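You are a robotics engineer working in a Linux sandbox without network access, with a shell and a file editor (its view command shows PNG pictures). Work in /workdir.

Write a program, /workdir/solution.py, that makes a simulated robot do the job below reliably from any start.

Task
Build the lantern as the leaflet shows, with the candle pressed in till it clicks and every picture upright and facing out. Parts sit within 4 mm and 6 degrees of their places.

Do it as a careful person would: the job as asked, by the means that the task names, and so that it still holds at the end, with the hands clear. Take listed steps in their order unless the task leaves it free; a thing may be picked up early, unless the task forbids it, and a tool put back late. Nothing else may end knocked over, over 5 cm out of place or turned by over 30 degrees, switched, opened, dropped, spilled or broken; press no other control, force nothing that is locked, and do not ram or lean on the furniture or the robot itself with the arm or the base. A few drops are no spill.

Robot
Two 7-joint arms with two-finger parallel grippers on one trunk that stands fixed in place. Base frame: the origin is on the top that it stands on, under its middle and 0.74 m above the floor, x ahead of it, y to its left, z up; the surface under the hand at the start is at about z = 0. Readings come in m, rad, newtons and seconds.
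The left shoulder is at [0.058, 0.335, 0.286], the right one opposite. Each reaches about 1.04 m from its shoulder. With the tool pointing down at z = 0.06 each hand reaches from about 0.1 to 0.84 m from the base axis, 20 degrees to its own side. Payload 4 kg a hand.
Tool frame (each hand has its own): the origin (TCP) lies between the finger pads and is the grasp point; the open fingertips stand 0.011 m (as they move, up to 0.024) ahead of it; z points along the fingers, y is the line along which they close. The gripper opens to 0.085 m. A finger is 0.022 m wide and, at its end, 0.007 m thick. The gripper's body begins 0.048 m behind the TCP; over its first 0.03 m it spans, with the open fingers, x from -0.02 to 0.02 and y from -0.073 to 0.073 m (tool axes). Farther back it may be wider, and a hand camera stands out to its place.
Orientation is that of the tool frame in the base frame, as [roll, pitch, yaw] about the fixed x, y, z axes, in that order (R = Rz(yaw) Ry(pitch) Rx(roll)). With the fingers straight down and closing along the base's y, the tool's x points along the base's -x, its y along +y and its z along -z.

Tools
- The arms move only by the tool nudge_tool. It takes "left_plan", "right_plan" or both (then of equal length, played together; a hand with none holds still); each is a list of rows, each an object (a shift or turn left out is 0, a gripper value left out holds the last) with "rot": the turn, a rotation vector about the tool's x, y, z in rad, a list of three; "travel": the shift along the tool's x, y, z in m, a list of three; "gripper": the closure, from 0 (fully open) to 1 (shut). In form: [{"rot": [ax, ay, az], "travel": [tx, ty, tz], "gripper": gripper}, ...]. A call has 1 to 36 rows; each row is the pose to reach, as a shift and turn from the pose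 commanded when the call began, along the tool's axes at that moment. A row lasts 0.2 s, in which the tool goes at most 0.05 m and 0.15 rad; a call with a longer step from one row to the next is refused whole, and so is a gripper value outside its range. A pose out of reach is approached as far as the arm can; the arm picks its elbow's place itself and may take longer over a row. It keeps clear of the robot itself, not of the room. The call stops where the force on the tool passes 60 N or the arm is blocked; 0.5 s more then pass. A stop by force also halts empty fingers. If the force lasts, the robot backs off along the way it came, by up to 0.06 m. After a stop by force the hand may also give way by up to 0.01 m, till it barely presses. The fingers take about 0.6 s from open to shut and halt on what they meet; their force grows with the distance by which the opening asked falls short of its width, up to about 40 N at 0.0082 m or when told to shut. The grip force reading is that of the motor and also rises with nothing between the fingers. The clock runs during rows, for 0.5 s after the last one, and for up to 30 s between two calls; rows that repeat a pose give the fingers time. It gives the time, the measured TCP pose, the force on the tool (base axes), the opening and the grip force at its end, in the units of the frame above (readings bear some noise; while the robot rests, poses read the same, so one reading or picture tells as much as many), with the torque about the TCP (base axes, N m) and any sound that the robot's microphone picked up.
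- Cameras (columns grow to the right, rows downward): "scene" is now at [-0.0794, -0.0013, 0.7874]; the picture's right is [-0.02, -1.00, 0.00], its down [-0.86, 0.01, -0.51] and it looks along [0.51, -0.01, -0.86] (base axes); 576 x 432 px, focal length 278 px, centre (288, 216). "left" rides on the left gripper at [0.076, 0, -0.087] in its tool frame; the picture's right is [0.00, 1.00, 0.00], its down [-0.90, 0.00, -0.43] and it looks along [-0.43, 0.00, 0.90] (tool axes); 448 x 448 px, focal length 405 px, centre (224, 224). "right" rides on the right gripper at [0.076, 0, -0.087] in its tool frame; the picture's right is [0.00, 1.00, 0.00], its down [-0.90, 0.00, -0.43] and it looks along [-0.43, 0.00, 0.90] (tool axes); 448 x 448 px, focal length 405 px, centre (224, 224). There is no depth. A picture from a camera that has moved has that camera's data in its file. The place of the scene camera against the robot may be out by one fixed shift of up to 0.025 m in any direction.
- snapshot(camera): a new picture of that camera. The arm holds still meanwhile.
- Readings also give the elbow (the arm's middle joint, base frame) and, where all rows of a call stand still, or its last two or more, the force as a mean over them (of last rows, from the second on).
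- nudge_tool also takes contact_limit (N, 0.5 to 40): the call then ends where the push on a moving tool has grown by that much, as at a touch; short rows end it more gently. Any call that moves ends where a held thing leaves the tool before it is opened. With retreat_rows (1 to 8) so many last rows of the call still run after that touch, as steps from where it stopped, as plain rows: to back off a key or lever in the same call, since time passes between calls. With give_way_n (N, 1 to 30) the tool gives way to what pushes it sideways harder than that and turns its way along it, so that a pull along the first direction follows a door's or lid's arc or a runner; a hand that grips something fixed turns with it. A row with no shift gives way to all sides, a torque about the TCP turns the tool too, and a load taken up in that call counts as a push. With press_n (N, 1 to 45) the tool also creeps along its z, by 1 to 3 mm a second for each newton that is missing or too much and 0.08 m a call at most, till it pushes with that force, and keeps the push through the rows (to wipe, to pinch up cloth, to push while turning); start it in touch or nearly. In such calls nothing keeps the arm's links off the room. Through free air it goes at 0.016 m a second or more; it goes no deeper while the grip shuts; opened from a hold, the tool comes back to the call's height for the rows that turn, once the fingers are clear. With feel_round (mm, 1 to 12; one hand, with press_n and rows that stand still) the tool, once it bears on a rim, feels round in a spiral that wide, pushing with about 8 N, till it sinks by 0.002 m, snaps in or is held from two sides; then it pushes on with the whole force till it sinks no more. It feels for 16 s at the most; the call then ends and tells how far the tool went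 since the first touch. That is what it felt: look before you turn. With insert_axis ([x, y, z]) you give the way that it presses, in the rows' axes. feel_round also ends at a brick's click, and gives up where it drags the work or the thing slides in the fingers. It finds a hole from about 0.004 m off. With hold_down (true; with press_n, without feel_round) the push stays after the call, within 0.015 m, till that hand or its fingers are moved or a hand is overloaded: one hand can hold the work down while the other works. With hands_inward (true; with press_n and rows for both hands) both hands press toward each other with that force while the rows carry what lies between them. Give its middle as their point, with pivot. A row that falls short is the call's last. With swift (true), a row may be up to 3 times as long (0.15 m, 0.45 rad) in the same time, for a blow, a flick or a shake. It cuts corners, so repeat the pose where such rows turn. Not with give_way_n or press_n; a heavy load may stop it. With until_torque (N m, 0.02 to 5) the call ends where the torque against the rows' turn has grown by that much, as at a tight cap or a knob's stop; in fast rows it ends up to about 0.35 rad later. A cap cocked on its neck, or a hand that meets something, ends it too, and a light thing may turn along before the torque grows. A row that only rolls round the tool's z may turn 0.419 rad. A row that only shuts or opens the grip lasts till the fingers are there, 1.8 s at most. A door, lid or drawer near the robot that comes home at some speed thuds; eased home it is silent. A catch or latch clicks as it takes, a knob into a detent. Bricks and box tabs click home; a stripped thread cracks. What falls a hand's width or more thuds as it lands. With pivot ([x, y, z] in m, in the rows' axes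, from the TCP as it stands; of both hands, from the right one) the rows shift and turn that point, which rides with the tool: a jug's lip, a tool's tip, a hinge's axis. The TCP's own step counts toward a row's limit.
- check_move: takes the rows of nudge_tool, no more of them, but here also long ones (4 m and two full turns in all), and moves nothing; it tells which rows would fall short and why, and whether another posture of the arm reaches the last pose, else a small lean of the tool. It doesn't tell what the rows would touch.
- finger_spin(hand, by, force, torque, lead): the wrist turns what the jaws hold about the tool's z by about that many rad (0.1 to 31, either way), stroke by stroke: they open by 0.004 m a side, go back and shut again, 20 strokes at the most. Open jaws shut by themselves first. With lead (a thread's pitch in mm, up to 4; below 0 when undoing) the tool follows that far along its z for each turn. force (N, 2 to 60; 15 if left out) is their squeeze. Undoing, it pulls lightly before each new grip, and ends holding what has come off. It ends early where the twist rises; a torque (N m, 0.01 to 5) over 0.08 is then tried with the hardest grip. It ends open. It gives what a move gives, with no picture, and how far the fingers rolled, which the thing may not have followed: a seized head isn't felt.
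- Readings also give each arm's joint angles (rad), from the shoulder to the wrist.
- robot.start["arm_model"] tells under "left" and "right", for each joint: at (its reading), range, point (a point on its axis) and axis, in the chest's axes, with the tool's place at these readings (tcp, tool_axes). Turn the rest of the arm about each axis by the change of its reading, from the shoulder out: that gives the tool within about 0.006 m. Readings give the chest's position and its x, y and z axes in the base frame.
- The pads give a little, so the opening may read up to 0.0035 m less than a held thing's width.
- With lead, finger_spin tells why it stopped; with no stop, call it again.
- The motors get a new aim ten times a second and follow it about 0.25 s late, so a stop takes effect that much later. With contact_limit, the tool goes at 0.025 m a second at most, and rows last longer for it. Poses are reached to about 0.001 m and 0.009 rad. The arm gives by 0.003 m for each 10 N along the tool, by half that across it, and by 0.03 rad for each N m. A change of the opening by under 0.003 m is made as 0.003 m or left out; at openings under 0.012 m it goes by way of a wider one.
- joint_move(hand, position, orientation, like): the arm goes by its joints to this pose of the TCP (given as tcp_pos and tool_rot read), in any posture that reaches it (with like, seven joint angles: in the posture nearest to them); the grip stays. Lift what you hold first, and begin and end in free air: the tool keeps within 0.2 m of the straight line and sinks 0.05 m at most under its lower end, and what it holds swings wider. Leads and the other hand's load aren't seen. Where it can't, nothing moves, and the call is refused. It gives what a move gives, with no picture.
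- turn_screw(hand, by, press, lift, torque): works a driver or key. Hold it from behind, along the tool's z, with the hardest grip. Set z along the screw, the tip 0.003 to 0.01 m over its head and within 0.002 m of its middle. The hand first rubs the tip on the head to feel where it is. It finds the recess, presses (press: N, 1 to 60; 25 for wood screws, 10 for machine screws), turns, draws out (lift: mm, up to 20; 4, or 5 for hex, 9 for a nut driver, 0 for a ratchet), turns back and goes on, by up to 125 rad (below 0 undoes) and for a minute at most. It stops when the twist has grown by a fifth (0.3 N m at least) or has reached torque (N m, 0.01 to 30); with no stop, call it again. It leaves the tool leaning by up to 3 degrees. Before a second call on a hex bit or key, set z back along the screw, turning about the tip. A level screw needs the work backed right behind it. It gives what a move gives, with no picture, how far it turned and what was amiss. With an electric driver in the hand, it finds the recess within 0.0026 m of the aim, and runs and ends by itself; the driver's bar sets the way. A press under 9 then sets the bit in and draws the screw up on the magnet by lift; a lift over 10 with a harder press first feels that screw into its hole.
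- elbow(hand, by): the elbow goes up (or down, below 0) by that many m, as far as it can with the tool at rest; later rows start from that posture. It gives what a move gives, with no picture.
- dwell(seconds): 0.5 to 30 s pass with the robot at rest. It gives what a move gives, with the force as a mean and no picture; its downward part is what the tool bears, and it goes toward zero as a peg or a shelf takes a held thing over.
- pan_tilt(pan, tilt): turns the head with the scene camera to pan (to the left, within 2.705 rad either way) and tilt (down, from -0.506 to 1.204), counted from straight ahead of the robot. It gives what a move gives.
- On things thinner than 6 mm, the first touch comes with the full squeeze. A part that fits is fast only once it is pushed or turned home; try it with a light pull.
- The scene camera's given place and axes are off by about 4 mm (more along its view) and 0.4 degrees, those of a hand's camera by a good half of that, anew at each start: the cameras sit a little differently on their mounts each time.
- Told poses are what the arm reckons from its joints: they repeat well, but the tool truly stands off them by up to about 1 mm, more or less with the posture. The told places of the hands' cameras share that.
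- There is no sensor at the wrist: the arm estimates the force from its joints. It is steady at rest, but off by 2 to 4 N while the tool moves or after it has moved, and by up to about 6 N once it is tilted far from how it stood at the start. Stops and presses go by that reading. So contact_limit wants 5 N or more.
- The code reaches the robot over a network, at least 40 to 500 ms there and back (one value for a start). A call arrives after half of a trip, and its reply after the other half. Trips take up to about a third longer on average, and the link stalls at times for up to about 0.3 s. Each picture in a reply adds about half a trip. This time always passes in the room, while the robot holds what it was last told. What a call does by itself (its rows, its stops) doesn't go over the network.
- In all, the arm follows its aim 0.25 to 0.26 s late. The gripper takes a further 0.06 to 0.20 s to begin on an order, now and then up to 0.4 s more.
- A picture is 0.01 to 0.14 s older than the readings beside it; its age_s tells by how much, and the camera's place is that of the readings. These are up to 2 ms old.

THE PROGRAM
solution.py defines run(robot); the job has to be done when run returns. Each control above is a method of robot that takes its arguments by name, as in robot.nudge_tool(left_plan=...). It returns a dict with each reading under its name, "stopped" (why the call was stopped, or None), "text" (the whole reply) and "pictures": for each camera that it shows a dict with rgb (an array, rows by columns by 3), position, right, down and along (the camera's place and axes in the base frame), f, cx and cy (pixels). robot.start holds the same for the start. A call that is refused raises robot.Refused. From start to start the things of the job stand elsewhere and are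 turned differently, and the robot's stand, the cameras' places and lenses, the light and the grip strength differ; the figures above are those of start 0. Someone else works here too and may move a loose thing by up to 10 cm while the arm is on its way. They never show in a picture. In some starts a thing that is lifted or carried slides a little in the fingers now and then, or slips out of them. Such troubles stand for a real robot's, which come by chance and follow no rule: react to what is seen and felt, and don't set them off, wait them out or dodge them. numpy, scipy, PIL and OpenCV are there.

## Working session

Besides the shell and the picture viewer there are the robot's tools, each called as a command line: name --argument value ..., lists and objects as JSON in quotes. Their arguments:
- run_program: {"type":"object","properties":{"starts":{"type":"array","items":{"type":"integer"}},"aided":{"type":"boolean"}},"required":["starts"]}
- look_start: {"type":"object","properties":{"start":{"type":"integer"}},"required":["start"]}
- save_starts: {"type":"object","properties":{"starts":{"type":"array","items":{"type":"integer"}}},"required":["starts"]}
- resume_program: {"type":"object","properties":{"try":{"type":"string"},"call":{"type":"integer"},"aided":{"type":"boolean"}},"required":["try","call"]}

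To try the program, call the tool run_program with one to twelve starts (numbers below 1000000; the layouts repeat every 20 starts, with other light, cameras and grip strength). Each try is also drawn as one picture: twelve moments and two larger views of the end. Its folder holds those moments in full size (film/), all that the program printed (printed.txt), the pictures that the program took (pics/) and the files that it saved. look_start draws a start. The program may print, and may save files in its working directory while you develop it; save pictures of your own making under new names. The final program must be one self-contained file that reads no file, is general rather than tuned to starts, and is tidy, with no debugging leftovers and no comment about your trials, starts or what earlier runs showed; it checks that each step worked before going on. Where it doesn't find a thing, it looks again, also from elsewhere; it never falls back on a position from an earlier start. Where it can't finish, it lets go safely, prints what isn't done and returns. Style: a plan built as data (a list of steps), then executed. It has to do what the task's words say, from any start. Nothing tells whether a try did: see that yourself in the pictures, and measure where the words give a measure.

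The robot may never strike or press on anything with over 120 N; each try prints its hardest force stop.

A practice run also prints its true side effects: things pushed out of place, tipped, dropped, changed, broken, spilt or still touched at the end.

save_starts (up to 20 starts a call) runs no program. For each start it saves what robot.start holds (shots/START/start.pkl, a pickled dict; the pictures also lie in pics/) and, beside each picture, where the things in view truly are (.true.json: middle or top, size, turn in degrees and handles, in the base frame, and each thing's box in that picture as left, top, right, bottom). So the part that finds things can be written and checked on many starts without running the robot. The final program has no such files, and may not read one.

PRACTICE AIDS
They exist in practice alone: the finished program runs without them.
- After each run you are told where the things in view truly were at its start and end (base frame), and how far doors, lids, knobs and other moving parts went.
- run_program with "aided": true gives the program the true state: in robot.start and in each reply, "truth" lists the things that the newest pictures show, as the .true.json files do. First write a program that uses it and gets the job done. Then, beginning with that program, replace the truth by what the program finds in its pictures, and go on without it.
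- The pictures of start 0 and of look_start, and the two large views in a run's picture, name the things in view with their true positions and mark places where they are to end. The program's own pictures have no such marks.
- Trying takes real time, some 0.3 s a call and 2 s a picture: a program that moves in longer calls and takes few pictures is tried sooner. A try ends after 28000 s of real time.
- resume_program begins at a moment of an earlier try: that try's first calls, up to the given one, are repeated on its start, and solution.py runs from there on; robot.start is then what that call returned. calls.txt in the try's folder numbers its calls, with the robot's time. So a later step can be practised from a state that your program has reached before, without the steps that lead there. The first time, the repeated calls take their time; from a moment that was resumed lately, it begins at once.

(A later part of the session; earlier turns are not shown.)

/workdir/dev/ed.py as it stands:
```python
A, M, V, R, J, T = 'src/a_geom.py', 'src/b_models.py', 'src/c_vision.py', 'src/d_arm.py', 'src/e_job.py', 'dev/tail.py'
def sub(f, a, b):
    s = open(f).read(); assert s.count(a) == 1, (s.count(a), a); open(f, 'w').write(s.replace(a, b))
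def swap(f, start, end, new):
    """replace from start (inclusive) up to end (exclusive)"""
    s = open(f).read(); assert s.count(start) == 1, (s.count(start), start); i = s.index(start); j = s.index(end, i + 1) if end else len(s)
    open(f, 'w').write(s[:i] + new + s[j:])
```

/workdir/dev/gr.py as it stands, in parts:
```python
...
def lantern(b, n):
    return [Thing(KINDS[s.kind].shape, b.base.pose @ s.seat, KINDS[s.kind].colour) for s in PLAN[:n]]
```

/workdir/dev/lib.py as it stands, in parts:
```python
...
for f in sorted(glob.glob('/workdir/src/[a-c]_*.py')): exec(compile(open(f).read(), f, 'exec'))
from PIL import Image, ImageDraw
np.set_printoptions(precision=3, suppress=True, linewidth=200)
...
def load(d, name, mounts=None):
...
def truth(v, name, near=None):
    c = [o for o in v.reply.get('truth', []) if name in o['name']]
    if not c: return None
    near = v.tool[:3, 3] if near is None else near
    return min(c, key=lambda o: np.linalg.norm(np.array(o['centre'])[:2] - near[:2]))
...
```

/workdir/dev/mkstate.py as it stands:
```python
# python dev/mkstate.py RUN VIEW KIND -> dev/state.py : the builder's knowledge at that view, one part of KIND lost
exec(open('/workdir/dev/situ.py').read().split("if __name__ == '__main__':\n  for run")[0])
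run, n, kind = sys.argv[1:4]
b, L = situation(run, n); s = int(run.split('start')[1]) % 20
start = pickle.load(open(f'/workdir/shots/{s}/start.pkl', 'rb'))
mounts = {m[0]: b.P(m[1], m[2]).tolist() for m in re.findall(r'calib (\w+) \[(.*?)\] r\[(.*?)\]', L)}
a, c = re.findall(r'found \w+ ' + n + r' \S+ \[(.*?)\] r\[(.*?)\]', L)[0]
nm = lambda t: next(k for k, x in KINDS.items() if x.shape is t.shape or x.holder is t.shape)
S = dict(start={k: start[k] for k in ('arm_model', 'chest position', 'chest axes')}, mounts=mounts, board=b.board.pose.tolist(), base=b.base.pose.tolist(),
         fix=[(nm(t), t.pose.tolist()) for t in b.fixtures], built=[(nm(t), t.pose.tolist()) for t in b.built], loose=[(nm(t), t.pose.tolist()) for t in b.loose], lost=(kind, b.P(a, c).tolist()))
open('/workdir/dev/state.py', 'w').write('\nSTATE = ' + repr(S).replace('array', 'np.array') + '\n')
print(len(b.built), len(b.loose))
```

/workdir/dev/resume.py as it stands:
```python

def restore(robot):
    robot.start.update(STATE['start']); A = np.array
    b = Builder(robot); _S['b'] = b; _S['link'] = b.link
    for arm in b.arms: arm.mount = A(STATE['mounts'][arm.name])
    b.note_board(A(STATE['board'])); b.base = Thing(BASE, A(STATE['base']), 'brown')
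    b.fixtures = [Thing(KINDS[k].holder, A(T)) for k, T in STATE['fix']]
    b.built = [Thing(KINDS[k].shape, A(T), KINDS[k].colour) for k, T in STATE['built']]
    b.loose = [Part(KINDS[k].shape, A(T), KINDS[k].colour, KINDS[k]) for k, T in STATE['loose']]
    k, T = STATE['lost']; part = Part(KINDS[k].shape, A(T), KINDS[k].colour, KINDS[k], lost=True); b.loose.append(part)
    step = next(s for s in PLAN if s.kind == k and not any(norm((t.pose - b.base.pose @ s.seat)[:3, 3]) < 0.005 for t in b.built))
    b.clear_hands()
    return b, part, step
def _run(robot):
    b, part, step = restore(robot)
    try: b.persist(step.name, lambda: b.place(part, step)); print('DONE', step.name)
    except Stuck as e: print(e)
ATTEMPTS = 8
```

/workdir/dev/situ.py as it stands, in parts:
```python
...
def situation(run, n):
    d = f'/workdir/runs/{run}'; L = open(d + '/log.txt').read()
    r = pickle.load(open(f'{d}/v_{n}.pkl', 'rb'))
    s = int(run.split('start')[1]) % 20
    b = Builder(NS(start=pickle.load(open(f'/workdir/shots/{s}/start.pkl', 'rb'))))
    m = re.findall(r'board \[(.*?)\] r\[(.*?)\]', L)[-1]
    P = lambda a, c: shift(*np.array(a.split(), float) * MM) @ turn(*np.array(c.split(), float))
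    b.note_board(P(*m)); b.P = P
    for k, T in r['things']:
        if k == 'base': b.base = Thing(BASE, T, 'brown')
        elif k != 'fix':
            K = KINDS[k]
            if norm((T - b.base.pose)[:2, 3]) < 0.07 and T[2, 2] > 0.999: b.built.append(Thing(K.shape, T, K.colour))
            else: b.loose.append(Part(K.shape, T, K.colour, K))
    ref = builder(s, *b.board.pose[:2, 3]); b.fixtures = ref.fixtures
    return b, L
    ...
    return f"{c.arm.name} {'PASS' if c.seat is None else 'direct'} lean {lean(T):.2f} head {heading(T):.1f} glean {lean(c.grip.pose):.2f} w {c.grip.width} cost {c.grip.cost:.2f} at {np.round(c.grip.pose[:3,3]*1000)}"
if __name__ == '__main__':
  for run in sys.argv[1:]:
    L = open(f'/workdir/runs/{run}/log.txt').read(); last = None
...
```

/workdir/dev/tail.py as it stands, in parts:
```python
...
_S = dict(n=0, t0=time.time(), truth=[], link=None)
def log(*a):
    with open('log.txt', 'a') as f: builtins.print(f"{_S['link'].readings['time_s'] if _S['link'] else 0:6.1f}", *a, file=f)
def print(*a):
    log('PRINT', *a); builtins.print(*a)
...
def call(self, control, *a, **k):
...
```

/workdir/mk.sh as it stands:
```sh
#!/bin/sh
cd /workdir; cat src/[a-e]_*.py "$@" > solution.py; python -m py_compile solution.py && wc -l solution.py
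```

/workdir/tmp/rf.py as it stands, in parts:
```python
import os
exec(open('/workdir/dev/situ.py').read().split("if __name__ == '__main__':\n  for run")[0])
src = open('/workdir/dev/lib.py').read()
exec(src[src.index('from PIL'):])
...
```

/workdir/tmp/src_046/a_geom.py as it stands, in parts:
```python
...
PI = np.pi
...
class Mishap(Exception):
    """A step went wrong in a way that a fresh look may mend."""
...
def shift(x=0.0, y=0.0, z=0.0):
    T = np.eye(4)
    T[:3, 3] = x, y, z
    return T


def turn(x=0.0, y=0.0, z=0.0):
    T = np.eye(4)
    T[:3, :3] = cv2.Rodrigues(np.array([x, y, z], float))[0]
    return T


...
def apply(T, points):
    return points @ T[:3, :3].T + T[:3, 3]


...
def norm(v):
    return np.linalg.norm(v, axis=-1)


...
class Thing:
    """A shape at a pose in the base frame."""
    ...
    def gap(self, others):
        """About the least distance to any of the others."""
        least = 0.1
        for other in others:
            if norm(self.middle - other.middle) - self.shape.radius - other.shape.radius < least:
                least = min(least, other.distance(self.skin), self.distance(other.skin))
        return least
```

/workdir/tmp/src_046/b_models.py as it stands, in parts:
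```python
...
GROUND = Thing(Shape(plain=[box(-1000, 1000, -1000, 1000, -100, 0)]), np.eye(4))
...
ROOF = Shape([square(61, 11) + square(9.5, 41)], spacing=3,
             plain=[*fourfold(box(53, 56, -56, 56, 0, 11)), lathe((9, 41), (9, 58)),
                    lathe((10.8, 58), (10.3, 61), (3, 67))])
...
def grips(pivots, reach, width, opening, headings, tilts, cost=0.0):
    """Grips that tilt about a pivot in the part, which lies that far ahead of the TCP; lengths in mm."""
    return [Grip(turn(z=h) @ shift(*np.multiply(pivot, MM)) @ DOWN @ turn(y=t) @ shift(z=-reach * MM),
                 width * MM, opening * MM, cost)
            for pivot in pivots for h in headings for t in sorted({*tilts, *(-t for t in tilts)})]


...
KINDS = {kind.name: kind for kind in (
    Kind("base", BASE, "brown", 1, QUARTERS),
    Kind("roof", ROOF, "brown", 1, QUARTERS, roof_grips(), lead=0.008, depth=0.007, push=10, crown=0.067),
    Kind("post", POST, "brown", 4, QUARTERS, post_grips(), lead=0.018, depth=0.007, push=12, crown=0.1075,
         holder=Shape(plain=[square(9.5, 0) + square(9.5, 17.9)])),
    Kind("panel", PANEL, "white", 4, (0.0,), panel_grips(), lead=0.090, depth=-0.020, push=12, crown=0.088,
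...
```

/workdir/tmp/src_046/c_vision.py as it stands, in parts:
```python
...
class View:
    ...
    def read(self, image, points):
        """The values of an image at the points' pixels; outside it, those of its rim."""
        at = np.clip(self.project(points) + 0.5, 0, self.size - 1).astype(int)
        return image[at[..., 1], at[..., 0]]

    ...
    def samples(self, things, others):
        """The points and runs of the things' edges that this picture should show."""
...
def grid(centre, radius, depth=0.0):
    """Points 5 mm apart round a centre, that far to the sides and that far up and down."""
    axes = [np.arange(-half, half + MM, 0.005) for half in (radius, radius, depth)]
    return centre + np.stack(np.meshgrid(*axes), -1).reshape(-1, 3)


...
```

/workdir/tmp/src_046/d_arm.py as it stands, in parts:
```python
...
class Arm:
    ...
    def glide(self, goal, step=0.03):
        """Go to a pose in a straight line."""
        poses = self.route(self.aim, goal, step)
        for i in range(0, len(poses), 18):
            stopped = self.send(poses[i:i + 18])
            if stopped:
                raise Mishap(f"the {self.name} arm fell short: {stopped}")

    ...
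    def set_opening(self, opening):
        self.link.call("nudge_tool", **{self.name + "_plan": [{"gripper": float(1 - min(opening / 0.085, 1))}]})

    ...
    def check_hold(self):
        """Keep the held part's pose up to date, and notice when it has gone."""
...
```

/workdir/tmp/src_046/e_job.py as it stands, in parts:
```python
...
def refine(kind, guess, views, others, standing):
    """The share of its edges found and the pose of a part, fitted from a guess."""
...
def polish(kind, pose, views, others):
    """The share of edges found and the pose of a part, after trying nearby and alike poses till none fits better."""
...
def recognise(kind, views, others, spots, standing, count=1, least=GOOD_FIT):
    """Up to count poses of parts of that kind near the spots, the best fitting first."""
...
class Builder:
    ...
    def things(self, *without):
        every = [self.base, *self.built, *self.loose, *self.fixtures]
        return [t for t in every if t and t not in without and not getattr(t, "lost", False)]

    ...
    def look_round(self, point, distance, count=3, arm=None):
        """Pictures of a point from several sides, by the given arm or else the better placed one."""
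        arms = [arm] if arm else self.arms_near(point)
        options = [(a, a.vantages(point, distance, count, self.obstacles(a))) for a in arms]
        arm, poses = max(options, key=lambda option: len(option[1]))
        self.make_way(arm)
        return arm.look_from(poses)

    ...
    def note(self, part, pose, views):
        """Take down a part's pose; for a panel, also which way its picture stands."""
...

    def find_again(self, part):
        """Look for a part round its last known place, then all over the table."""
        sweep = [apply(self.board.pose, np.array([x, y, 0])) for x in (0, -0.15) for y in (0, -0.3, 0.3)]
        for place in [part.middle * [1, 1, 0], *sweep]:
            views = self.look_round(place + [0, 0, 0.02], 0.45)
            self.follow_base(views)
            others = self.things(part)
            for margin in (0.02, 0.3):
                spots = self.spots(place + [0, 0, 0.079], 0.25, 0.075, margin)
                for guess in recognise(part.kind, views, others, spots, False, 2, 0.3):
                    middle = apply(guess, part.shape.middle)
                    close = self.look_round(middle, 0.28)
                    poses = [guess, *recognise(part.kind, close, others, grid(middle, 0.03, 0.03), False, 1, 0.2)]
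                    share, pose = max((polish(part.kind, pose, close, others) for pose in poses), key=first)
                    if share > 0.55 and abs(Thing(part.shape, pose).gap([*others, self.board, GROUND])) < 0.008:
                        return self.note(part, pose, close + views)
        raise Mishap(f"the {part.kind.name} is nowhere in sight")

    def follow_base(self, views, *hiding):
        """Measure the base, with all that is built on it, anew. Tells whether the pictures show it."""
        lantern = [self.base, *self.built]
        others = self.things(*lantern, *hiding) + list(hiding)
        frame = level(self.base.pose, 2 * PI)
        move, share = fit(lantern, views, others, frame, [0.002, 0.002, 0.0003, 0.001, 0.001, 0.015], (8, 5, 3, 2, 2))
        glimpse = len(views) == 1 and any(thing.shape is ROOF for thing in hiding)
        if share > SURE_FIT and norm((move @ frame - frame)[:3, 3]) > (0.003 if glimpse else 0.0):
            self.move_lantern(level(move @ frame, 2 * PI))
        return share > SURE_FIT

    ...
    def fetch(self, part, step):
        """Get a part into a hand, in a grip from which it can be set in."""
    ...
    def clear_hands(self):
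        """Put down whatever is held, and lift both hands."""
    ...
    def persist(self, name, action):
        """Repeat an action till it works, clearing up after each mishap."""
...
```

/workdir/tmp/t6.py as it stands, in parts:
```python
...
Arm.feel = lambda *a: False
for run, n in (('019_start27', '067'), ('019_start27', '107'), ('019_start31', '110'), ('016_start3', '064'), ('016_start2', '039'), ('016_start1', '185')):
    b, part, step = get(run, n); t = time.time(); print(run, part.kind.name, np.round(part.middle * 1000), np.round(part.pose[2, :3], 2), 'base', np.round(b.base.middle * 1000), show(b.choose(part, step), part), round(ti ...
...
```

```bash
cd /workdir && cat > tmp/rf2.py <<'EOF'
import os
exec(open('/workdir/dev/situ.py').read().split("if __name__ == '__main__':\n  for run")[0])
src = open('/workdir/dev/lib.py').read()
exec(src[src.index('from PIL'):])
kind = KINDS['roof']
for run, ns in (('048_start173', '102,103,104'), ('048_start173', '105,106,107'), ('048_start173', '139,140,141'), ('048_start173', '98,99,100,101'), ('016_start1', '222,223,224')):
    ns = ns.split(',')
    d = '/workdir/runs/' + run
    views = [load(d, n.zfill(3)) for n in ns]
    b, L = situation(run, ns[0].zfill(3))
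    t = truth(views[0], kind.name); print(run, ns, t, len(b.built))
    others = b.things()
    for name, oth, spots in (('old', others, b.spots(b.base.middle * [1, 1, 0] + [0, 0, 0.079], 0.25, 0.075, 0.02)),
                      ('top', others, grid(b.base.middle * [1, 1, 0] + [0, 0, 0.15], 0.07, 0.025)),
                      ('top nomask', [], grid(b.base.middle * [1, 1, 0] + [0, 0, 0.15], 0.07, 0.025)),
                      ('all nomask', [], b.spots(b.base.middle * [1, 1, 0] + [0, 0, 0.079], 0.25, 0.075, 0.02))):
        t0 = time.time()
        G = recognise(kind, views, oth, spots, False, 2, 0.3)
        print('  ', name, [(np.round(apply(T, kind.shape.middle) * 1000), np.round(T[:3, 2], 2), round(refine(kind, T, views, others, False)[0], 2)) for T in G], round(time.time() - t0), flush=True)
EOF
python tmp/rf2.py
```

```text
048_start173 ['102', '103', '104'] {'name': 'lantern roof', 'centre': [0.3, -0.01, 0.154], 'size': [0.122, 0.122, 0.067], 'yaw': -164.0, 'tilt': 7, 'foot_top_z': [0.111, 0.197]} 9
   old [] 7
   top [] 8
   top nomask [(array([300.,  -9., 154.]), array([0.08, 0.08, 0.99]), 0.76), (array([274., -37., 129.]), array([-0.63, -0.78, -0.  ]), 0.29)] 8
   all nomask [(array([296., -12., 108.]), array([-0.09, -0.08, -0.99]), 0.77)] 7
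048_start173 ['105', '106', '107'] {'name': 'lantern roof', 'centre': [0.3, -0.01, 0.154], 'size': [0.122, 0.122, 0.067], 'yaw': -164.0, 'tilt': 7, 'foot_top_z': [0.111, 0.197]} 9
   old [] 8
   top [] 9
   top nomask [(array([300.,  -9., 154.]), array([0.08, 0.08, 0.99]), 0.76)] 7
   all nomask [(array([300.,  -9., 154.]), array([0.08, 0.08, 0.99]), 0.76)] 7
048_start173 ['139', '140', '141'] {'name': 'lantern roof', 'centre': [0.3, -0.01, 0.154], 'size': [0.122, 0.122, 0.067], 'yaw': -164.0, 'tilt': 7, 'foot_top_z': [0.111, 0.197]} 9
   old [] 7
   top [] 8
   top nomask [(array([300.,  -9., 154.]), array([0.08, 0.08, 0.99]), 0.73)] 7
   all nomask [(array([296., -12., 108.]), array([-0.09, -0.08, -0.99]), 0.72)] 7
048_start173 ['98', '99', '100', '101'] {'name': 'lantern roof', 'centre': [0.3, -0.01, 0.154], 'size': [0.122, 0.122, 0.067], 'yaw': -164.0, 'tilt': 7, 'foot_top_z': [0.111, 0.197]} 9
   old [] 10
   top [] 10
   top nomask [(array([300.,  -9., 154.]), array([0.08, 0.08, 0.99]), 0.75)] 9
   all nomask [(array([297., -12., 109.]), array([-0.08, -0.06, -0.99]), 0.81), (array([300.,  -9., 154.]), array([0.08, 0.08, 0.99]), 0.75)] 9
016_start1 ['222', '223', '224'] {'name': 'lantern roof', 'centre': [0.336, 0.01, 0.15], 'size': [0.122, 0.122, 0.067], 'yaw': -90.0, 'tilt': 0, 'foot_top_z': [0.116, 0.183]} 5
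   old [] 8
   top [(array([337.,  11., 149.]), array([-0.,  0.,  1.]), 0.73)] 7
   top nomask [(array([337.,  11., 149.]), array([-0.,  0.,  1.]), 0.73)] 6
   all nomask [(array([337.,  11., 103.]), array([-0.,  0., -1.]), 0.83), (array([337.,  11., 149.]), array([-0.,  0.,  1.]), 0.73)] 7
```

```bash
cd /workdir && cat > tmp/e.py <<'EOF'
exec(open('dev/ed.py').read())
swap(J, "    def find_again(self, part):", "    def follow_base(", '''    def sightings(self, part, place, views):
        """Poses at which the pictures seem to show a part, round a place; a roof may also lie on the lantern."""
        if part.kind.name == "roof":
            yield from recognise(part.kind, views, [], grid(self.base.middle + [0, 0, 0.125], 0.07, 0.025), False)
        for margin in (0.02, 0.3):
            spots = self.spots(place + [0, 0, 0.079], 0.25, 0.075, margin)
            yield from recognise(part.kind, views, self.things(part), spots, False, 2, 0.3)

    def confirm(self, part, guess, views):
        """Look at a guessed pose from close by, and take the part down if it rests there. Tells whether it does."""
        middle, others = apply(guess, part.shape.middle), self.things(part)
        close = self.look_round(middle, 0.28)
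        used = close if len(close) > 1 else close + views
        poses = [guess, *recognise(part.kind, used, others, grid(middle, 0.03, 0.03), False, 1, 0.2)]
        for share, pose in sorted((polish(part.kind, pose, used, others) for pose in poses), key=first, reverse=True):
            if share > 0.55 and abs(Thing(part.shape, pose).gap([*others, self.board, GROUND])) < 0.008:
                self.note(part, pose, close + views)
                return True
        return False

    def find_again(self, part):
        """Look for a part round its last known place, then all over the table."""
        sweep = [apply(self.board.pose, np.array([x, y, 0])) for x in (0, -0.15) for y in (0, -0.3, 0.3)]
        for place in [part.middle * [1, 1, 0], *sweep]:
            views = self.look_round(place + [0, 0, 0.02], 0.45)
            if norm(place - self.base.middle) < 0.2:
                self.follow_base(views)
            if any(self.confirm(part, guess, views) for guess in self.sightings(part, place, views)):
                return
        raise Mishap(f"the {part.kind.name} is nowhere in sight")

''')
EOF
python tmp/e.py && cat > tmp/rf3.py <<'EOF'
import os
exec(open('/workdir/dev/situ.py').read().split("if __name__ == '__main__':\n  for run")[0])
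src = open('/workdir/dev/lib.py').read()
exec(src[src.index('from PIL'):])
kind = KINDS['roof']
d = '/workdir/runs/048_start173'
b, L = situation('048_start173', '147')
for far, close in (((145, 146, 147), (148,)), ((155, 156, 157), (158,))):
    views = [load(d, f'{n:03d}') for n in far]; cl = [load(d, f'{n:03d}') for n in close]
    pose = b.P('118.4 -295.7   55.', '-0.142  2.416 -0.18')
    print(polish(kind, pose, cl, b.things())[0], polish(kind, pose, cl + views, b.things())[0], [len(v.samples([Thing(ROOF, pose)], b.things())[0]) for v in cl + views])
# roofs that fell elsewhere: does the pass over the lantern give false sightings?
for run, n, nn in (('019_start29', 111, 114), ('019_start32', 78, 81), ('027_start35', 112, 115), ('027_start39', 91, 94), ('034_start123', 118, 121), ('035_start145', 65, 68)):
    d = '/workdir/runs/' + run
    b, L = situation(run, f'{n:03d}'); views = [load(d, f'{k:03d}') for k in (n - 2, n - 1, n)]
    G = recognise(kind, views, [], grid(b.base.middle + [0, 0, 0.125], 0.07, 0.025), False)
    print(run, len(b.built), [(np.round(apply(T, kind.shape.middle) * 1000), np.round(T[:3, 2], 2), round(refine(kind, T, views, [], False)[0], 2)) for T in G], flush=True)
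EOF
python tmp/rf3.py
```

```text
0.9076098199990964 0.35581734182623176 [113, 88, 148, 86]
0.5944550146753212 0.23190710589747668 [86, 88, 148, 86]
019_start29 9 []
019_start32 9 []
027_start35 9 []
027_start39 9 []
034_start123 9 []
035_start145 9 []
```

```bash
cd /workdir && grep -n -E " 93[0-9]\.| 92[0-9]\." runs/048_start173/calls.txt | cut -c1-140; head -3 runs/048_start173/calls.txt | cut -c1-200
sed -e "s|^a, c = re.findall.*|a, c = (sys.argv[4], sys.argv[5]) if len(sys.argv) > 4 else re.findall(r'found \\\\w+ ' + n + r' \\\\S+ \\\\[(.*?)\\\\] r\\\\[(.*?)\\\\]', L)[0]|" -i dev/mkstate.py; grep -n "^a, c" dev/mkstate.py
python dev/mkstate.py 048_start173 098 roof "289.6 -27.9 152" "0 0 1.57"
cat > dev/resume_roof.py <<'EOF'

def _run(robot):
    b, part, step = restore(robot)
    part.tries = ((b.arms[1], part.pose @ part.kind.grips[0].pose),)
    rng = np.random.default_rng(5)
    for k in range(7):
        try: b.persist(step.name, lambda: b.place(part, step)); print('DONE', step.name)
        except Stuck as e: print(e); return
        if time.time() - _S['t0'] > 1300: return
        part.pose, part.lost, part.tries = b.base.pose @ step.seat, False, ()
        arm = b.fetch(part, step).arm
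        r, a = rng.uniform(0.005, 0.035), rng.uniform(-PI, PI)
        arm.glide(shift(r * np.cos(a), r * np.sin(a), 0.008) @ arm.aim @ turn(z=rng.uniform(-0.3, 0.3)))
        arm.set_opening(0.035); b.link.call('dwell', seconds=0.5); arm.set_opening(0.0)
        log('DROP', k, round(r * 1000))
        try: arm.check_hold()
        except Mishap as m: print(m)
        b.clear_hands()
ATTEMPTS = 4
EOF
./mk.sh dev/tail.py dev/state.py dev/resume.py dev/resume_roof.py
```

```text
409:409 921.0 s nudge_tool
410:410 922.5 s nudge_tool
411:411 923.8 s nudge_tool
412:412 926.1 s nudge_tool
413:413 926.3 s snapshot
414:414 930.6 s nudge_tool
415:415 931.9 s dwell
416:416 933.0 s nudge_tool
417:417 934.1 s nudge_tool
1 2.8 s joint_move
2 7.3 s joint_move
3 8.5 s pan_tilt
7:a, c = (sys.argv[4], sys.argv[5]) if len(sys.argv) > 4 else re.findall(r'found \w+ ' + n + r' \S+ \[(.*?)\] r\[(.*?)\]', L)[0]
9 0
1840 solution.py
```

resume_program --try "048_start173" --call 417 --aided true

```text
start 173: the program ran to its end; ended at 1837 s after 384 calls; force stops 0; side effects: none; picture: runs/049_start173/film.png
truly, at the start (base frame, m): grooved post middle [0.225, 0.225, 0.062], turned -90.0 degrees; grooved post middle [0.225, 0.3, 0.062], turned -90.0 degrees; grooved post middle [0.345, 0.225, 0.062], turned -90.0 degrees; grooved post middle [0.345, 0.3, 0.062], turned -90.0 degrees; picture panel middle [0.216, -0.2, 0.052], turned -90.0 degrees; picture panel middle [0.217, -0.325, 0.052], turned -90.0 degrees; picture panel middle [0.346, -0.2, 0.052], turned -90.0 degrees; picture panel middle [0.347, -0.325, 0.052], turned -90.0 degrees; lantern roof middle [0.365, 0.12, 0.042], turned -90.0 degrees; electric candle middle [0.21, 0.1, 0.035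], turned -90.0 degrees; lantern leaflet middle [0.575, -0.04, 0.133], turned -90.0 degrees; lantern base middle [0.285, -0.04, 0.025], turned -90.0 degrees; lantern kit board middle [0.295, -0.04, 0.013], turned -90.0 degrees
truly, at the end (base frame, m): grooved post middle [0.242, -0.083, 0.07], turned -90.0 degrees; grooved post middle [0.242, 0.0, 0.07], turned -180.0 degrees; grooved post middle [0.326, 0.001, 0.07], turned 180.0 degrees; picture panel middle [0.284, 0.0, 0.078], turned -180.0 degrees; picture panel middle [0.242, -0.041, 0.078], turned -90.0 degrees; lantern roof middle [0.284, -0.04, 0.15], turned -180.0 degrees; lantern base middle [0.284, -0.041, 0.025], turned -90.0 degrees; lantern kit board middle [0.295, -0.04, 0.013], turned -90.0 degrees; lantern leaflet middle [0.575, -0.04, 0.133], turned -90.0 degrees
DONE roof
the roof slipped out of the left hand
DONE roof
the roof slipped out of the left hand
DONE roof
the roof slipped out of the left hand
DONE roof
the roof slipped out of the left hand
DONE roof
the roof slipped out of the left hand
DONE roof
the roof slipped out of the left hand
DONE roof
```

```bash
cd /workdir; grep -E "DROP|found|seat|PRINT|PRESS|LEANT|REACH|set roof|real" runs/049_start173/log.txt | cut -c1-250
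```

```text
 953.1 seat roof 004 [0.11, 0.13, 0.13] None | true-est [ 10.4  17.9 -31.5] tilt 7 yaw -164.0
 953.1 seat roof 004 [0.11, 0.13, 0.13] None | true-est [ 10.4  17.9 -31.5] tilt 7 yaw -164.0
1007.6 found roof 010 0.74 [297.7 -11.5 120.5] r[0.023 0.13  1.85 ] mid [300.5  -8.9 153.8] up [0.08 0.08 0.99] x [-0.28  0.96 -0.05] True | true-est [-0.5 -1.1  0.2] tilt 7 yaw -164.0 57
1044.9 set roof head 1.58 off [ 0.8 -0.2 -0. ] F [-1.8, 0.1, 2.2]
1049.6 seat roof 015 [0.74, 0.74, 0.74] 0.5 | true-est [-0.5 -0.5  0.5] tilt 0 yaw -180.0
1049.6 PRINT DONE roof
1065.6 DROP 0 29
1065.6 PRINT the roof slipped out of the left hand
1118.5 found roof 022 0.66 [272.2  -9.9 120.4] r[ 0.008 -0.122 -1.581] mid [269.5  -7.5 153.7] up [-0.08  0.07  0.99] x [-0.02 -1.    0.07] True | true-est [-0.5 -1.5  0.3] tilt 6 yaw 179.0 58
1163.9 set roof head 1.58 off [ 0.1 -0.5  0.1] F [-1.5, 0.5, 3.1]
1168.8 seat roof 027 [0.73, 0.72, 0.72] 0.6 | true-est [-0.9 -0.2  0.4] tilt 0 yaw -89.0
1168.8 PRINT DONE roof
1185.0 DROP 1 14
1185.0 PRINT the roof slipped out of the left hand
1204.7 seat roof 032 [0.11, 0.11, 0.12] None | true-est [ -5.4  -6.2 -29.6] tilt 7 yaw -85.0
1204.7 seat roof 032 [0.11, 0.11, 0.12] None | true-est [ -5.4  -6.2 -29.6] tilt 7 yaw -85.0
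1257.6 found roof 038 0.67 [268.4 -46.9 122.1] r[ 0.131 -0.003 -1.483] mid [265.6 -49.8 155.3] up [-0.08 -0.09  0.99] x [ 0.09 -0.99 -0.08] True | true-est [-0.6 -1.2  0.7] tilt 7 yaw -85.0 51
1305.1 set roof head -1.56 off [ 0.5  0.6 -0.2] F [1.3, 0.6, 1.0]
1309.9 seat roof 043 [0.74, 0.74, 0.73] -0.0 | true-est [-0.5 -0.4  0.7] tilt 0 yaw -90.0
1309.9 PRINT DONE roof
1335.3 DROP 2 17
1335.3 PRINT the roof slipped out of the left hand
1355.5 seat roof 048 [0.11, 0.1, 0.1] None | true-est [ -8.3  -7.3 -31. ] tilt 7 yaw -75.0
1355.5 seat roof 048 [0.1, 0.1, 0.1] None | true-est [ -8.3  -7.3 -31. ] tilt 7 yaw -75.0
1407.7 found roof 054 0.7 [262.9 -47.9 121.8] r[ 0.132 -0.023 -1.315] mid [259.8 -50.7 155. ] up [-0.09 -0.08  0.99] x [ 0.25 -0.97 -0.06] True | true-est [ 0.2 -1.3 -0. ] tilt 7 yaw -75.0 46
1458.2 set roof head -1.57 off [0.4 0.1 0.2] F [1.4, 0.4, 1.4]
1463.0 seat roof 059 [0.78, 0.78, 0.78] 0.1 | true-est [-0.6  0.1  0.3] tilt 0 yaw 0.0
1463.0 PRINT DONE roof
1487.8 DROP 3 35
1487.8 PRINT the roof slipped out of the left hand
1535.8 found roof 066 0.74 [310.   -6.7 119. ] r[0.002 0.124 1.753] mid [312.4  -4.  152.3] up [0.07 0.08 0.99] x [-0.19  0.98 -0.07] True | true-est [-0.4 -1.  -0.3] tilt 6 yaw 10.0 43
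1572.3 set roof head 1.58 off [ 0.5 -0.4  0.3] F [-0.6, 1.1, 2.5]
1577.2 seat roof 071 [0.77, 0.78, 0.77] 0.5 | true-est [-0.8  0.5  0.2] tilt 0 yaw 0.0
1577.2 PRINT DONE roof
1593.1 DROP 4 18
1593.1 PRINT the roof slipped out of the left hand
1612.0 seat roof 076 [0.12, 0.12, 0.12] None | true-est [ -8.9   6.8 -31. ] tilt 7 yaw -11.0
1612.0 seat roof 076 [0.12, 0.12, 0.12] None | true-est [ -8.9   6.8 -31. ] tilt 7 yaw -11.0
1664.7 found roof 082 0.67 [261.1 -31.7 121.7] r[ 0.018 -0.136 -1.754] mid [258.1 -29.  154.9] up [-0.09  0.08  0.99] x [-0.19 -0.98  0.06] True | true-est [-0.1 -1.   0.1] tilt 7 yaw -11.0 46
1711.8 set roof head 1.57 off [ 0.4 -0.7  0.4] F [-0.4, 1.9, 1.6]
1716.5 seat roof 087 [0.75, 0.75, 0.75] 0.5 | true-est [-0.5 -0.2  0.1] tilt 0 yaw 90.0
1716.5 PRINT DONE roof
1733.0 DROP 5 30
1733.0 PRINT the roof slipped out of the left hand
1780.8 found roof 094 0.71 [309.2 -62.6 119.5] r[0.07  0.074 0.009] mid [311.7 -65.  152.8] up [ 0.07 -0.07  0.99] x [ 1.    0.01 -0.07] True | true-est [-0.7 -1.   0.2] tilt 6 yaw 90.0 44
1832.2 set roof head -1.57 off [ 0.5  0.7 -0.1] F [0.9, -0.2, 0.2]
1836.9 seat roof 099 [0.77, 0.77, 0.76] -0.1 | true-est [-0.6 -0.6  0.6] tilt 0 yaw -180.0
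1836.9 PRINT DONE roof
1836.9 real 1316
```

```bash
cd /workdir && sed -n '/STEP front panel/,/STEP roof/p' runs/048_start171/log.txt | grep -v -E "DRIFT|   base|polish|motif" | cut -c1-250; echo; sed -n '/STEP candle/,/STEP front right/p' runs/048_start172/log.txt | grep -v -E "DRIFT|   base|polish|motif" | cut -c1-250; sed -n '/STEP left panel/,/STEP right/p' runs/048_start172/log.txt | grep -v -E "DRIFT|   base|polish|motif" | cut -c1-250
```

```text
 956.7 STEP front panel
 980.4 take panel left 101 0.89 head 1.57 lean 0.13 glean 0.12 w 0.0027 17.7 [ 214.5 -325.7    8.4] r[-0.058 -0.009 -3.14 ] | true-est [ 0.9  0.4 -0.4] tilt 2 yaw -90.0
 983.6    grasp 102 0 foot [-7.  -0.  62.4] d [0. 0. 0.] [ 0. -0.  0.] | true-est [ -0.6   0.6 -23.9] tilt 2 yaw -90.0
 989.4 DROP panel row 8 at [243.6 -39.  215.3] 0.0
 989.4 PRINT front panel: the panel slipped out of the left hand.
1007.9 seat panel 106 [0.28, 0.28, 0.27] None | true-est [  13.4    9.5 -128.6] tilt 90 yaw -69.0
1007.9 seat panel 106 [0.28, 0.28, 0.27] None | true-est [  13.4    9.5 -128.6] tilt 90 yaw -69.0
1061.0 found panel 112 0.85 [215.1 -46.1  67.6] r[1.415 1.295 1.785] mid [256.2 -30.2  67.5] up [ 0.93  0.36 -0.  ] x [-0.32  0.84  0.44] True | true-est [0.8 0.2 0.5] tilt 90 yaw -69.0 66
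1110.3 DISLODGED [(array([256.2, -30.2,  67.5]), array([18.7,  7.2,  0. ]))] [(array([191.9, -53.6, 260.6]), np.float64(0.0), np.float64(1.94))] 146
1110.3 PRINT front panel: no hand could get at the panel.
1156.4 found panel 118 0.86 [215.3 -47.2  67.8] r[1.409 1.311 1.796] mid [256.1 -30.7  67.7] up [ 0.93  0.38 -0.  ] x [-0.34  0.83  0.44] True | true-est [-0.1 -0.3  0.3] tilt 90 yaw -68.0 64
1202.9 DISLODGED [(array([256.1, -30.7,  67.7]), array([-7.5, 18.5,  0. ]))] [(array([262.6, -46. , 260.6]), np.float64(0.0), np.float64(-2.76))] 105
1202.9 PRINT front panel: no hand could get at the panel.
1253.1 found panel 124 0.84 [211.  -41.   67.6] r[1.491 1.19  1.764] mid [253.3 -28.7  67.6] up [ 0.96  0.28 -0.  ] x [-0.24  0.84  0.49] True | true-est [ 0.7 -0.3 -0.6] tilt 90 yaw -74.0 61
1311.7 DISLODGED [(array([253.3, -28.7,  67.6]), array([-77.7,  19. ,   0. ]))] [(array([228.2, -27.6, 260. ]), np.float64(0.35), np.float64(-2.6))] 247
1311.7 PRINT front panel: no hand could get at the panel.
1358.4 found panel 130 0.88 [155.  -19.5  38.6] r[0.732 0.969 1.458] mid [193.5 -12.8  58.8] up [0.88 0.15 0.46] x [-0.12  0.99 -0.09] True | true-est [ 0.5 -0.2  0.2] tilt 63 yaw 177.0 56
1358.4 choose left pass cost 1.67 [ 0.  30.9 47.5] r[ 1.655 -1.655  0.843] w 0.003 40
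1401.5 take panel left 131 0.79 head -3.02 lean 0.17 glean 0.94 w 0.0027 17.3 [155.1 -19.6  38.6] r[0.734 0.967 1.465] | true-est [ 0.5 -0.2  0.2] tilt 63 yaw 177.0
1446.6 take panel right 136 0.64 head 1.56 lean 0.59 glean 0.25 w 0.0027 18.4 [ 380.7 -192.5  164.4] r[ 0.341  0.001 -0.005] | true-est [-0.7  0.2 -0.9] tilt 20 yaw 90.0
1454.0    grasp 137 0 foot [18.5 -0.  75.7] d [0. 0. 0.] [-0. -0.  0.] | true-est [ 0.7  1.  -0. ] tilt 20 yaw 90.0
1463.2    grasp 138 0 foot [18.5 -0.  75.7] d [0. 0. 0.] [-0. -0.  0.] | true-est [ 0.2 -0.8 -1.2] tilt 0 yaw -90.0
1464.4    grasp 139 0 foot [18.5 -0.  75.7] d [0. 0. 0.] [-0. -0.  0.] | true-est [ 0.3 -1.1 -1.1] tilt 0 yaw -90.0
1471.0 set panel head -1.57 off [ 0.1  0.4 19.7] F [-0.7, 1.2, 2.5]
1475.9 seat panel 140 [0.1, 0.17, 0.39] 18.5 | true-est [-0.3 -1.4 -3.7] tilt 2 yaw -90.0
1501.3 seat panel 144 [0.33, 0.33, 0.5] 15.5 | true-est [-0.3 -1.4 -3.7] tilt 2 yaw -90.0
1501.3 seat panel 144 [0.33, 0.33, 0.5] 15.5 | true-est [-0.3 -1.4 -3.7] tilt 2 yaw -90.0
1533.2     nudge_tool stopped in row 17 (right hand): the force on the tool changed by as much as was asked; the commanded pose now  []
1534.7 PRESSED panel
1559.6 seat panel 148 [0.84, 0.84, 0.83] 1.7 | true-est [ -0.3  -0.4 -17.7] tilt 3 yaw -91.0
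1559.6    framed False [0.39] [0.006, 0.006]
1559.6 PRINT front panel: it does not sit as it should.
1585.9 seat panel 152 [0.84, 0.84, 0.83] 1.4 | true-est [ -0.3  -0.4 -17.7] tilt 3 yaw -91.0
1585.9    framed False [0.38] [0.004, 0.005]
1585.9 seat panel 152 [0.84, 0.84, 0.83] 1.4 | true-est [ -0.3  -0.4 -17.7] tilt 3 yaw -91.0
1640.0 found panel 158 0.85 [242.3 -42.   35.7] r[0.006 0.079 3.126] mid [242.5 -39.7  79.6] up [0.   0.05 1.  ] x [-1.    0.01  0.  ] True | true-est [0.5 0.7 0.4] tilt 3 yaw -91.0 72
1675.8 take panel left 159 0.83 head 1.56 lean 0.05 glean 0.0 w 0.0027 17.7 [242.7 -42.   36. ] r[0.001 0.079 3.126] | true-est [0.3 0.8 0.1] tilt 3 yaw -91.0
1678.7    grasp 160 0 foot [-0.1  0.  61.8] d [0. 0. 0.] [0. 0. 0.] | true-est [ 0.7  0.7 -0.5] tilt 3 yaw -91.0
1679.8    grasp 161 0 foot [-0.1  0.  61.8] d [0. 0. 0.] [0. 0. 0.] | true-est [ 0.   0.8 -0.4] tilt 0 yaw -90.0
1681.0    grasp 162 0 foot [-0.1  0.  61.8] d [0. 0. 0.] [0. 0. 0.] | true-est [ 0.2  0.8 -0.3] tilt 0 yaw -90.0
1687.7 set panel head 1.57 off [ 0.7  0.5 20.3] F [0.3, -1.2, 0.5]
1692.5 seat panel 163 [0.96, 0.94, 0.63] 0.6 | true-est [ -0.4  -0.8 -20.3] tilt 0 yaw -91.0
1692.5    framed True [0.78, 0.88] [0.004, 0.009]
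1692.5 STEP roof

 135.2 STEP candle
 185.2 take candle left 017 0.68 head 1.57 lean 0.0 glean 0.0 w 0.0381 38.0 [259.8  50.3   9.3] r[ 0.001  0.002 -0.001] | true-est [ 0.1 -0.3 -0.3] tilt 0 yaw -90.0
 188.2    grasp 018 0.71 foot [ 0.5  0.3 29.3] d [-0.1  0.3  0.6] [-2.9  0.2  0.1] | true-est [-0.3 -0.   0.2] tilt 0 yaw -90.0
 194.6 DROP candle row 0 at [280.5  10.6 100.2] 0.0
 194.6 PRINT candle: the candle slipped out of the left hand.
 286.3 found candle 027 0.86 [277.3   6.4  27.3] r[ 1.929 -0.512  1.931] mid [299.9  -6.5  27.3] up [ 0.87 -0.5   0.  ] x [-0.  0.  1.] True | true-est [ 0.1 -0.5 -0.3] tilt 90 yaw -120.0 91
 338.0 DISLODGED [(array([299.9,  -6.5,  27.3]), array([ 9.9, 17.4,  0. ]))] [(array([267.5, -10.4, 260.8]), np.float64(0.0), np.float64(2.62))] 61
 338.0 PRINT candle: no hand could get at the candle.
 391.9 found candle 033 0.85 [283.6  12.5  26.4] r[ 1.873 -0.583  1.881] mid [305.   -2.2  26.5] up [ 0.82 -0.57  0.  ] x [-0.  0.  1.] True | true-est [-0.   0.2 -0.5] tilt 90 yaw -125.0 54
 449.8 DISLODGED [(array([305. ,  -2.2,  26.5]), array([-16.5,  11.3,   0. ]))] [(array([327.7,  -5.4, 260.2]), np.float64(0.6), np.float64(0.18))] 46
 449.8 PRINT candle: no hand could get at the candle.
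 497.3 found candle 039 0.84 [272.7  21.1  26.3] r[ 1.847 -0.613  1.858] mid [293.5   5.6  26.5] up [ 0.8  -0.6   0.01] x [-0.01  0.    1.  ] True | true-est [ 0.5 -0.6 -0.5] tilt 90 yaw -127.0 50
 497.3 choose right pass cost 0.5 [12. -0. 18.] r[-2.221  0.     2.221] w 0.038 2
 535.9 take candle right 040 0.52 head -0.65 lean 0.01 glean 1.57 w 0.0369 37.9 [272.6  20.5  26.7] r[ 1.841 -0.62   1.852] | true-est [ 0.7  0.3 -0.9] tilt 90 yaw -127.0
 584.8 take candle left 045 0.66 head -0.49 lean 0.85 glean 0.0 w 0.0369 37.9 [405.5 -57.1 260.4] r[-0.539 -0.866 -1.912] | true-est [ 0.2  0.4 -0.4] tilt 49 yaw 33.0
 602.3    grasp 046 0.6 foot [-0.3 -0.9 31. ] d [-0.1 -0.9  1. ] [2.  3.5 0.8] | true-est [ 0.1  0.4 -0. ] tilt 49 yaw 33.0
 612.6    grasp 047 0.75 foot [-0.3 -1.2 30.4] d [ 0.1 -0.3 -0.6] [-0.8 -0.9  1.5] | true-est [-0.5 -0.5  0.1] tilt 0 yaw -151.0
 614.6    grasp 048 0.74 foot [-0.6 -0.1 29.7] d [-0.3  1.1 -0.7] [2.5 0.  0.5] | true-est [-1.  -0.4 -0.7] tilt 0 yaw -151.0
 620.1     nudge_tool stopped in row 11 (left hand): the force on the tool changed by as much as was asked; the commanded pose now l ['heard: snap']
 620.1 set candle head 2.36 off [-0.6  0.1  0.6] F [-0.8, -1.5, 1.4]
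 625.8 seat candle 049 [0.66, 0.66, 0.66] 2.0 | true-est [-0.2 -0.7 -0.6] tilt 0 yaw -151.0
 625.8 STEP front right post
1004.2 STEP left panel
1025.6 choose right  cost 0.8 [-0. -0. 78.] r[-2.221  2.221  0.   ] w 0.003 1
1041.9 take panel right 092 0.55 head -1.57 lean 0.03 glean 0.0 w 0.0028 32.8 [ 262.3 -250.4    8. ] r[-0.058 -0.006 -3.136] | true-est [3.  0.2 0.1] tilt 3 yaw -90.0
1045.6    grasp 093 0 foot [-1.   0.  77.9] d [0. 0. 0.] [-0. -0. -0.] | true-est [ 0.6  1.  -3.2] tilt 2 yaw -90.0
1048.8     nudge_tool None ['heard: thud']
1051.4 DROP panel row 2 at [ 287.1 -187.8  229.5] 0.0
1051.4 PRINT left panel: the panel slipped out of the right hand.
1103.6 found panel 099 0.81 [ 345.4 -246.7   18.1] r[-1.457 -1.167 -1.683] mid [ 364.3 -207.    18.2] up [0.43 0.9  0.  ] x [-0.2   0.09  0.98] True | true-est [ 0.7  1.  -0.2] tilt 90 yaw -25.0 64
1164.9 DISLODGED [(array([ 364.3, -207. ,   18.2]), array([ -8.6, -18.1,   0. ]))] [(array([ 401.9, -173.1,  260. ]), np.float64(0.6), np.float64(0.34))] 42
1164.9 PRINT left panel: no hand could get at the panel.
1218.9 found panel 105 0.79 [ 320.1 -244.4   17.1] r[-1.667 -0.991 -1.843] mid [ 348.5 -210.8   17.3] up [0.65 0.76 0.01] x [-0.16  0.13  0.98] True | true-est [ 0.5  0.8 -0.3] tilt 90 yaw -40.0 63
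1269.7 DISLODGED [(array([ 348.5, -210.8,   17.3]), array([-12.9, -15.3,   0. ]))] [(array([ 382.4, -183.7,  260.8]), np.float64(0.35), np.float64(-0.7))] 39
1269.7 PRINT left panel: no hand could get at the panel.
1319.2 found panel 111 0.8 [ 305.6 -253.3   10.1] r[-1.584 -0.722 -1.867] mid [ 335.3 -221.4   16.6] up [0.67 0.72 0.15] x [-0.13 -0.08  0.99] True | true-est [ 0.7  0.4 -0.6] tilt 82 yaw -43.0 64
1319.2 choose left pass cost 2.4 [ 6. -0. 44.] r[-2.221  0.     2.221] w 0.075 3
1365.7 take panel left 112 0.73 head 0.82 lean 0.15 glean 1.57 w 0.0747 17.8 [ 306.3 -252.8   10. ] r[-1.578 -0.73  -1.864] | true-est [ 0.3 -0.3 -0.6] tilt 82 yaw -43.0
1370.9     REFUSED joint_move was refused: it found no way there; nothing moved [0.38, 0.04933021173797021, 0.32]
1370.9     REFUSED joint_move was refused: it found no way there; nothing moved [0.38, 0.04933021173797021, 0.32]
1422.8 take panel right 117 0.82 head -2.77 lean 0.8 glean 0.0 w 0.0028 33.4 [372.1  70.8 182.4] r[ 0.772 -0.531  1.816] | true-est [-0.4 -0.2  0.1] tilt 46 yaw -159.0
1437.1    grasp 118 0 foot [ 0.2  0.  61.8] d [0. 0. 0.] [ 0. -0.  0.] | true-est [-0.5  0.   0. ] tilt 46 yaw -159.0
1441.6    grasp 119 0 foot [ 0.2  0.  61.8] d [0. 0. 0.] [ 0. -0.  0.] | true-est [-0.6 -0.  -0.8] tilt 0 yaw 180.0
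1443.4    grasp 120 0 foot [ 0.2  0.  61.8] d [0. 0. 0.] [ 0. -0.  0.] | true-est [-0.9 -0.5 -1.2] tilt 0 yaw 180.0
1451.0 set panel head 3.14 off [-0.2 -0.  19.7] F [-0.1, -0.1, 1.8]
1456.8 seat panel 121 [0.76, 0.76, 0.6] 0.9 | true-est [ -0.8   0.4 -19.7] tilt 0 yaw 180.0
1456.8    framed True [0.82, 0.74] [0.005, 0.001]
1456.8 STEP right panel
```

```bash
cd /workdir && ./mk.sh && cp solution.py tmp/solution_050.py && rm -rf tmp/src_050 && cp -r src tmp/src_050 && awk 'length > 120 {print FILENAME": "FNR": "length}' solution.py; python - <<'EOF'
import ast, re
s = open('/workdir/solution.py').read(); t = ast.parse(s)
names = set()
for n in ast.walk(t):
    if isinstance(n, (ast.FunctionDef, ast.ClassDef)): names.add(n.name)
for n in t.body:
    if isinstance(n, ast.Assign):
        for x in ast.walk(n.targets[0]):
            if isinstance(x, ast.Name): names.add(x.id)
    if isinstance(n, (ast.Import, ast.ImportFrom)):
        for a in n.names: names.add((a.asname or a.name).split('.')[0])
print('used once:', [n for n in names if len(re.findall(r'\b' + n + r'\b', s)) < 2])
print(re.findall(r'.*\b(?:open|pickle|truth|load|trial|start \d)\b.*', s))
EOF
sed -n 1,95p solution.py
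```

```text
1699 solution.py
used once: []
['        """Pictures, with the fingers wide open, from those of the poses that the arm gets to."""', '    """Whether a hand at that pose on a part lets the other come in for a grip, and can then open and go."""', '        """Bring the open fingers round a part, a little aside if there is more room. Tells whether they got there."""', '        """Push a part that the hands cannot get at into the open."""']
"""Builds the picture lantern from its kit, in the order of the leaflet.

Parts are found by their colour and measured by laying their shapes on the edges in the hand
cameras' pictures. Each step of PLAN takes one part, sets it in and checks that it sits.
"""
import itertools
from dataclasses import dataclass, replace
from functools import lru_cache
from operator import itemgetter

import cv2
import numpy as np
from scipy.spatial import ConvexHull
from scipy.spatial.transform import Rotation

PI = np.pi
MM = 0.001
QUARTERS = (0.0, PI / 2, PI, -PI / 2)


class Mishap(Exception):
    """A step went wrong in a way that a fresh look may mend."""


class Stuck(Exception):
    """The job cannot go on."""


# ---------------------------------------------------------------- poses (4 x 4 matrices)

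def shift(x=0.0, y=0.0, z=0.0):
    T = np.eye(4)
    T[:3, 3] = x, y, z
    return T


def turn(x=0.0, y=0.0, z=0.0):
    T = np.eye(4)
    T[:3, :3] = cv2.Rodrigues(np.array([x, y, z], float))[0]
    return T


def twist(v):
    return shift(*v[:3]) @ turn(*v[3:])


def apply(T, points):
    return points @ T[:3, :3].T + T[:3, 3]


def rotvec(T):
    return Rotation.from_matrix(T[:3, :3]).as_rotvec()


def placed(T, position):
    """The orientation of T at another position."""
    return shift(*(position - T[:3, 3])) @ T


def raised(T, height):
    """T, lifted to that height if it is lower."""
    return shift(z=max(0.0, height - T[2, 3])) @ T


def norm(v):
    return np.linalg.norm(v, axis=-1)


def wrap(angle, period=2 * PI):
    return (angle + period / 2) % period - period / 2


def lean(tool):
    """The angle by which a tool points away from straight down."""
    return np.arccos(np.clip(-tool[2, 2], -1, 1))


def heading(tool):
    """The turn of a tool about the vertical."""
    return np.arctan2(-tool[1, 0] - tool[0, 1], tool[1, 1] - tool[0, 0])


inv = np.linalg.inv
first = itemgetter(0)
DOWN = turn(y=PI)


# ---------------------------------------------------------------- shapes (given in mm)

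def slab(x0, x1, y0, y1, z):
    return [(x0, y0, z), (x1, y0, z), (x1, y1, z), (x0, y1, z)]


def square(half, z, x=0.0, y=0.0):
    return slab(x - half, x + half, y - half, y + half, z)
```

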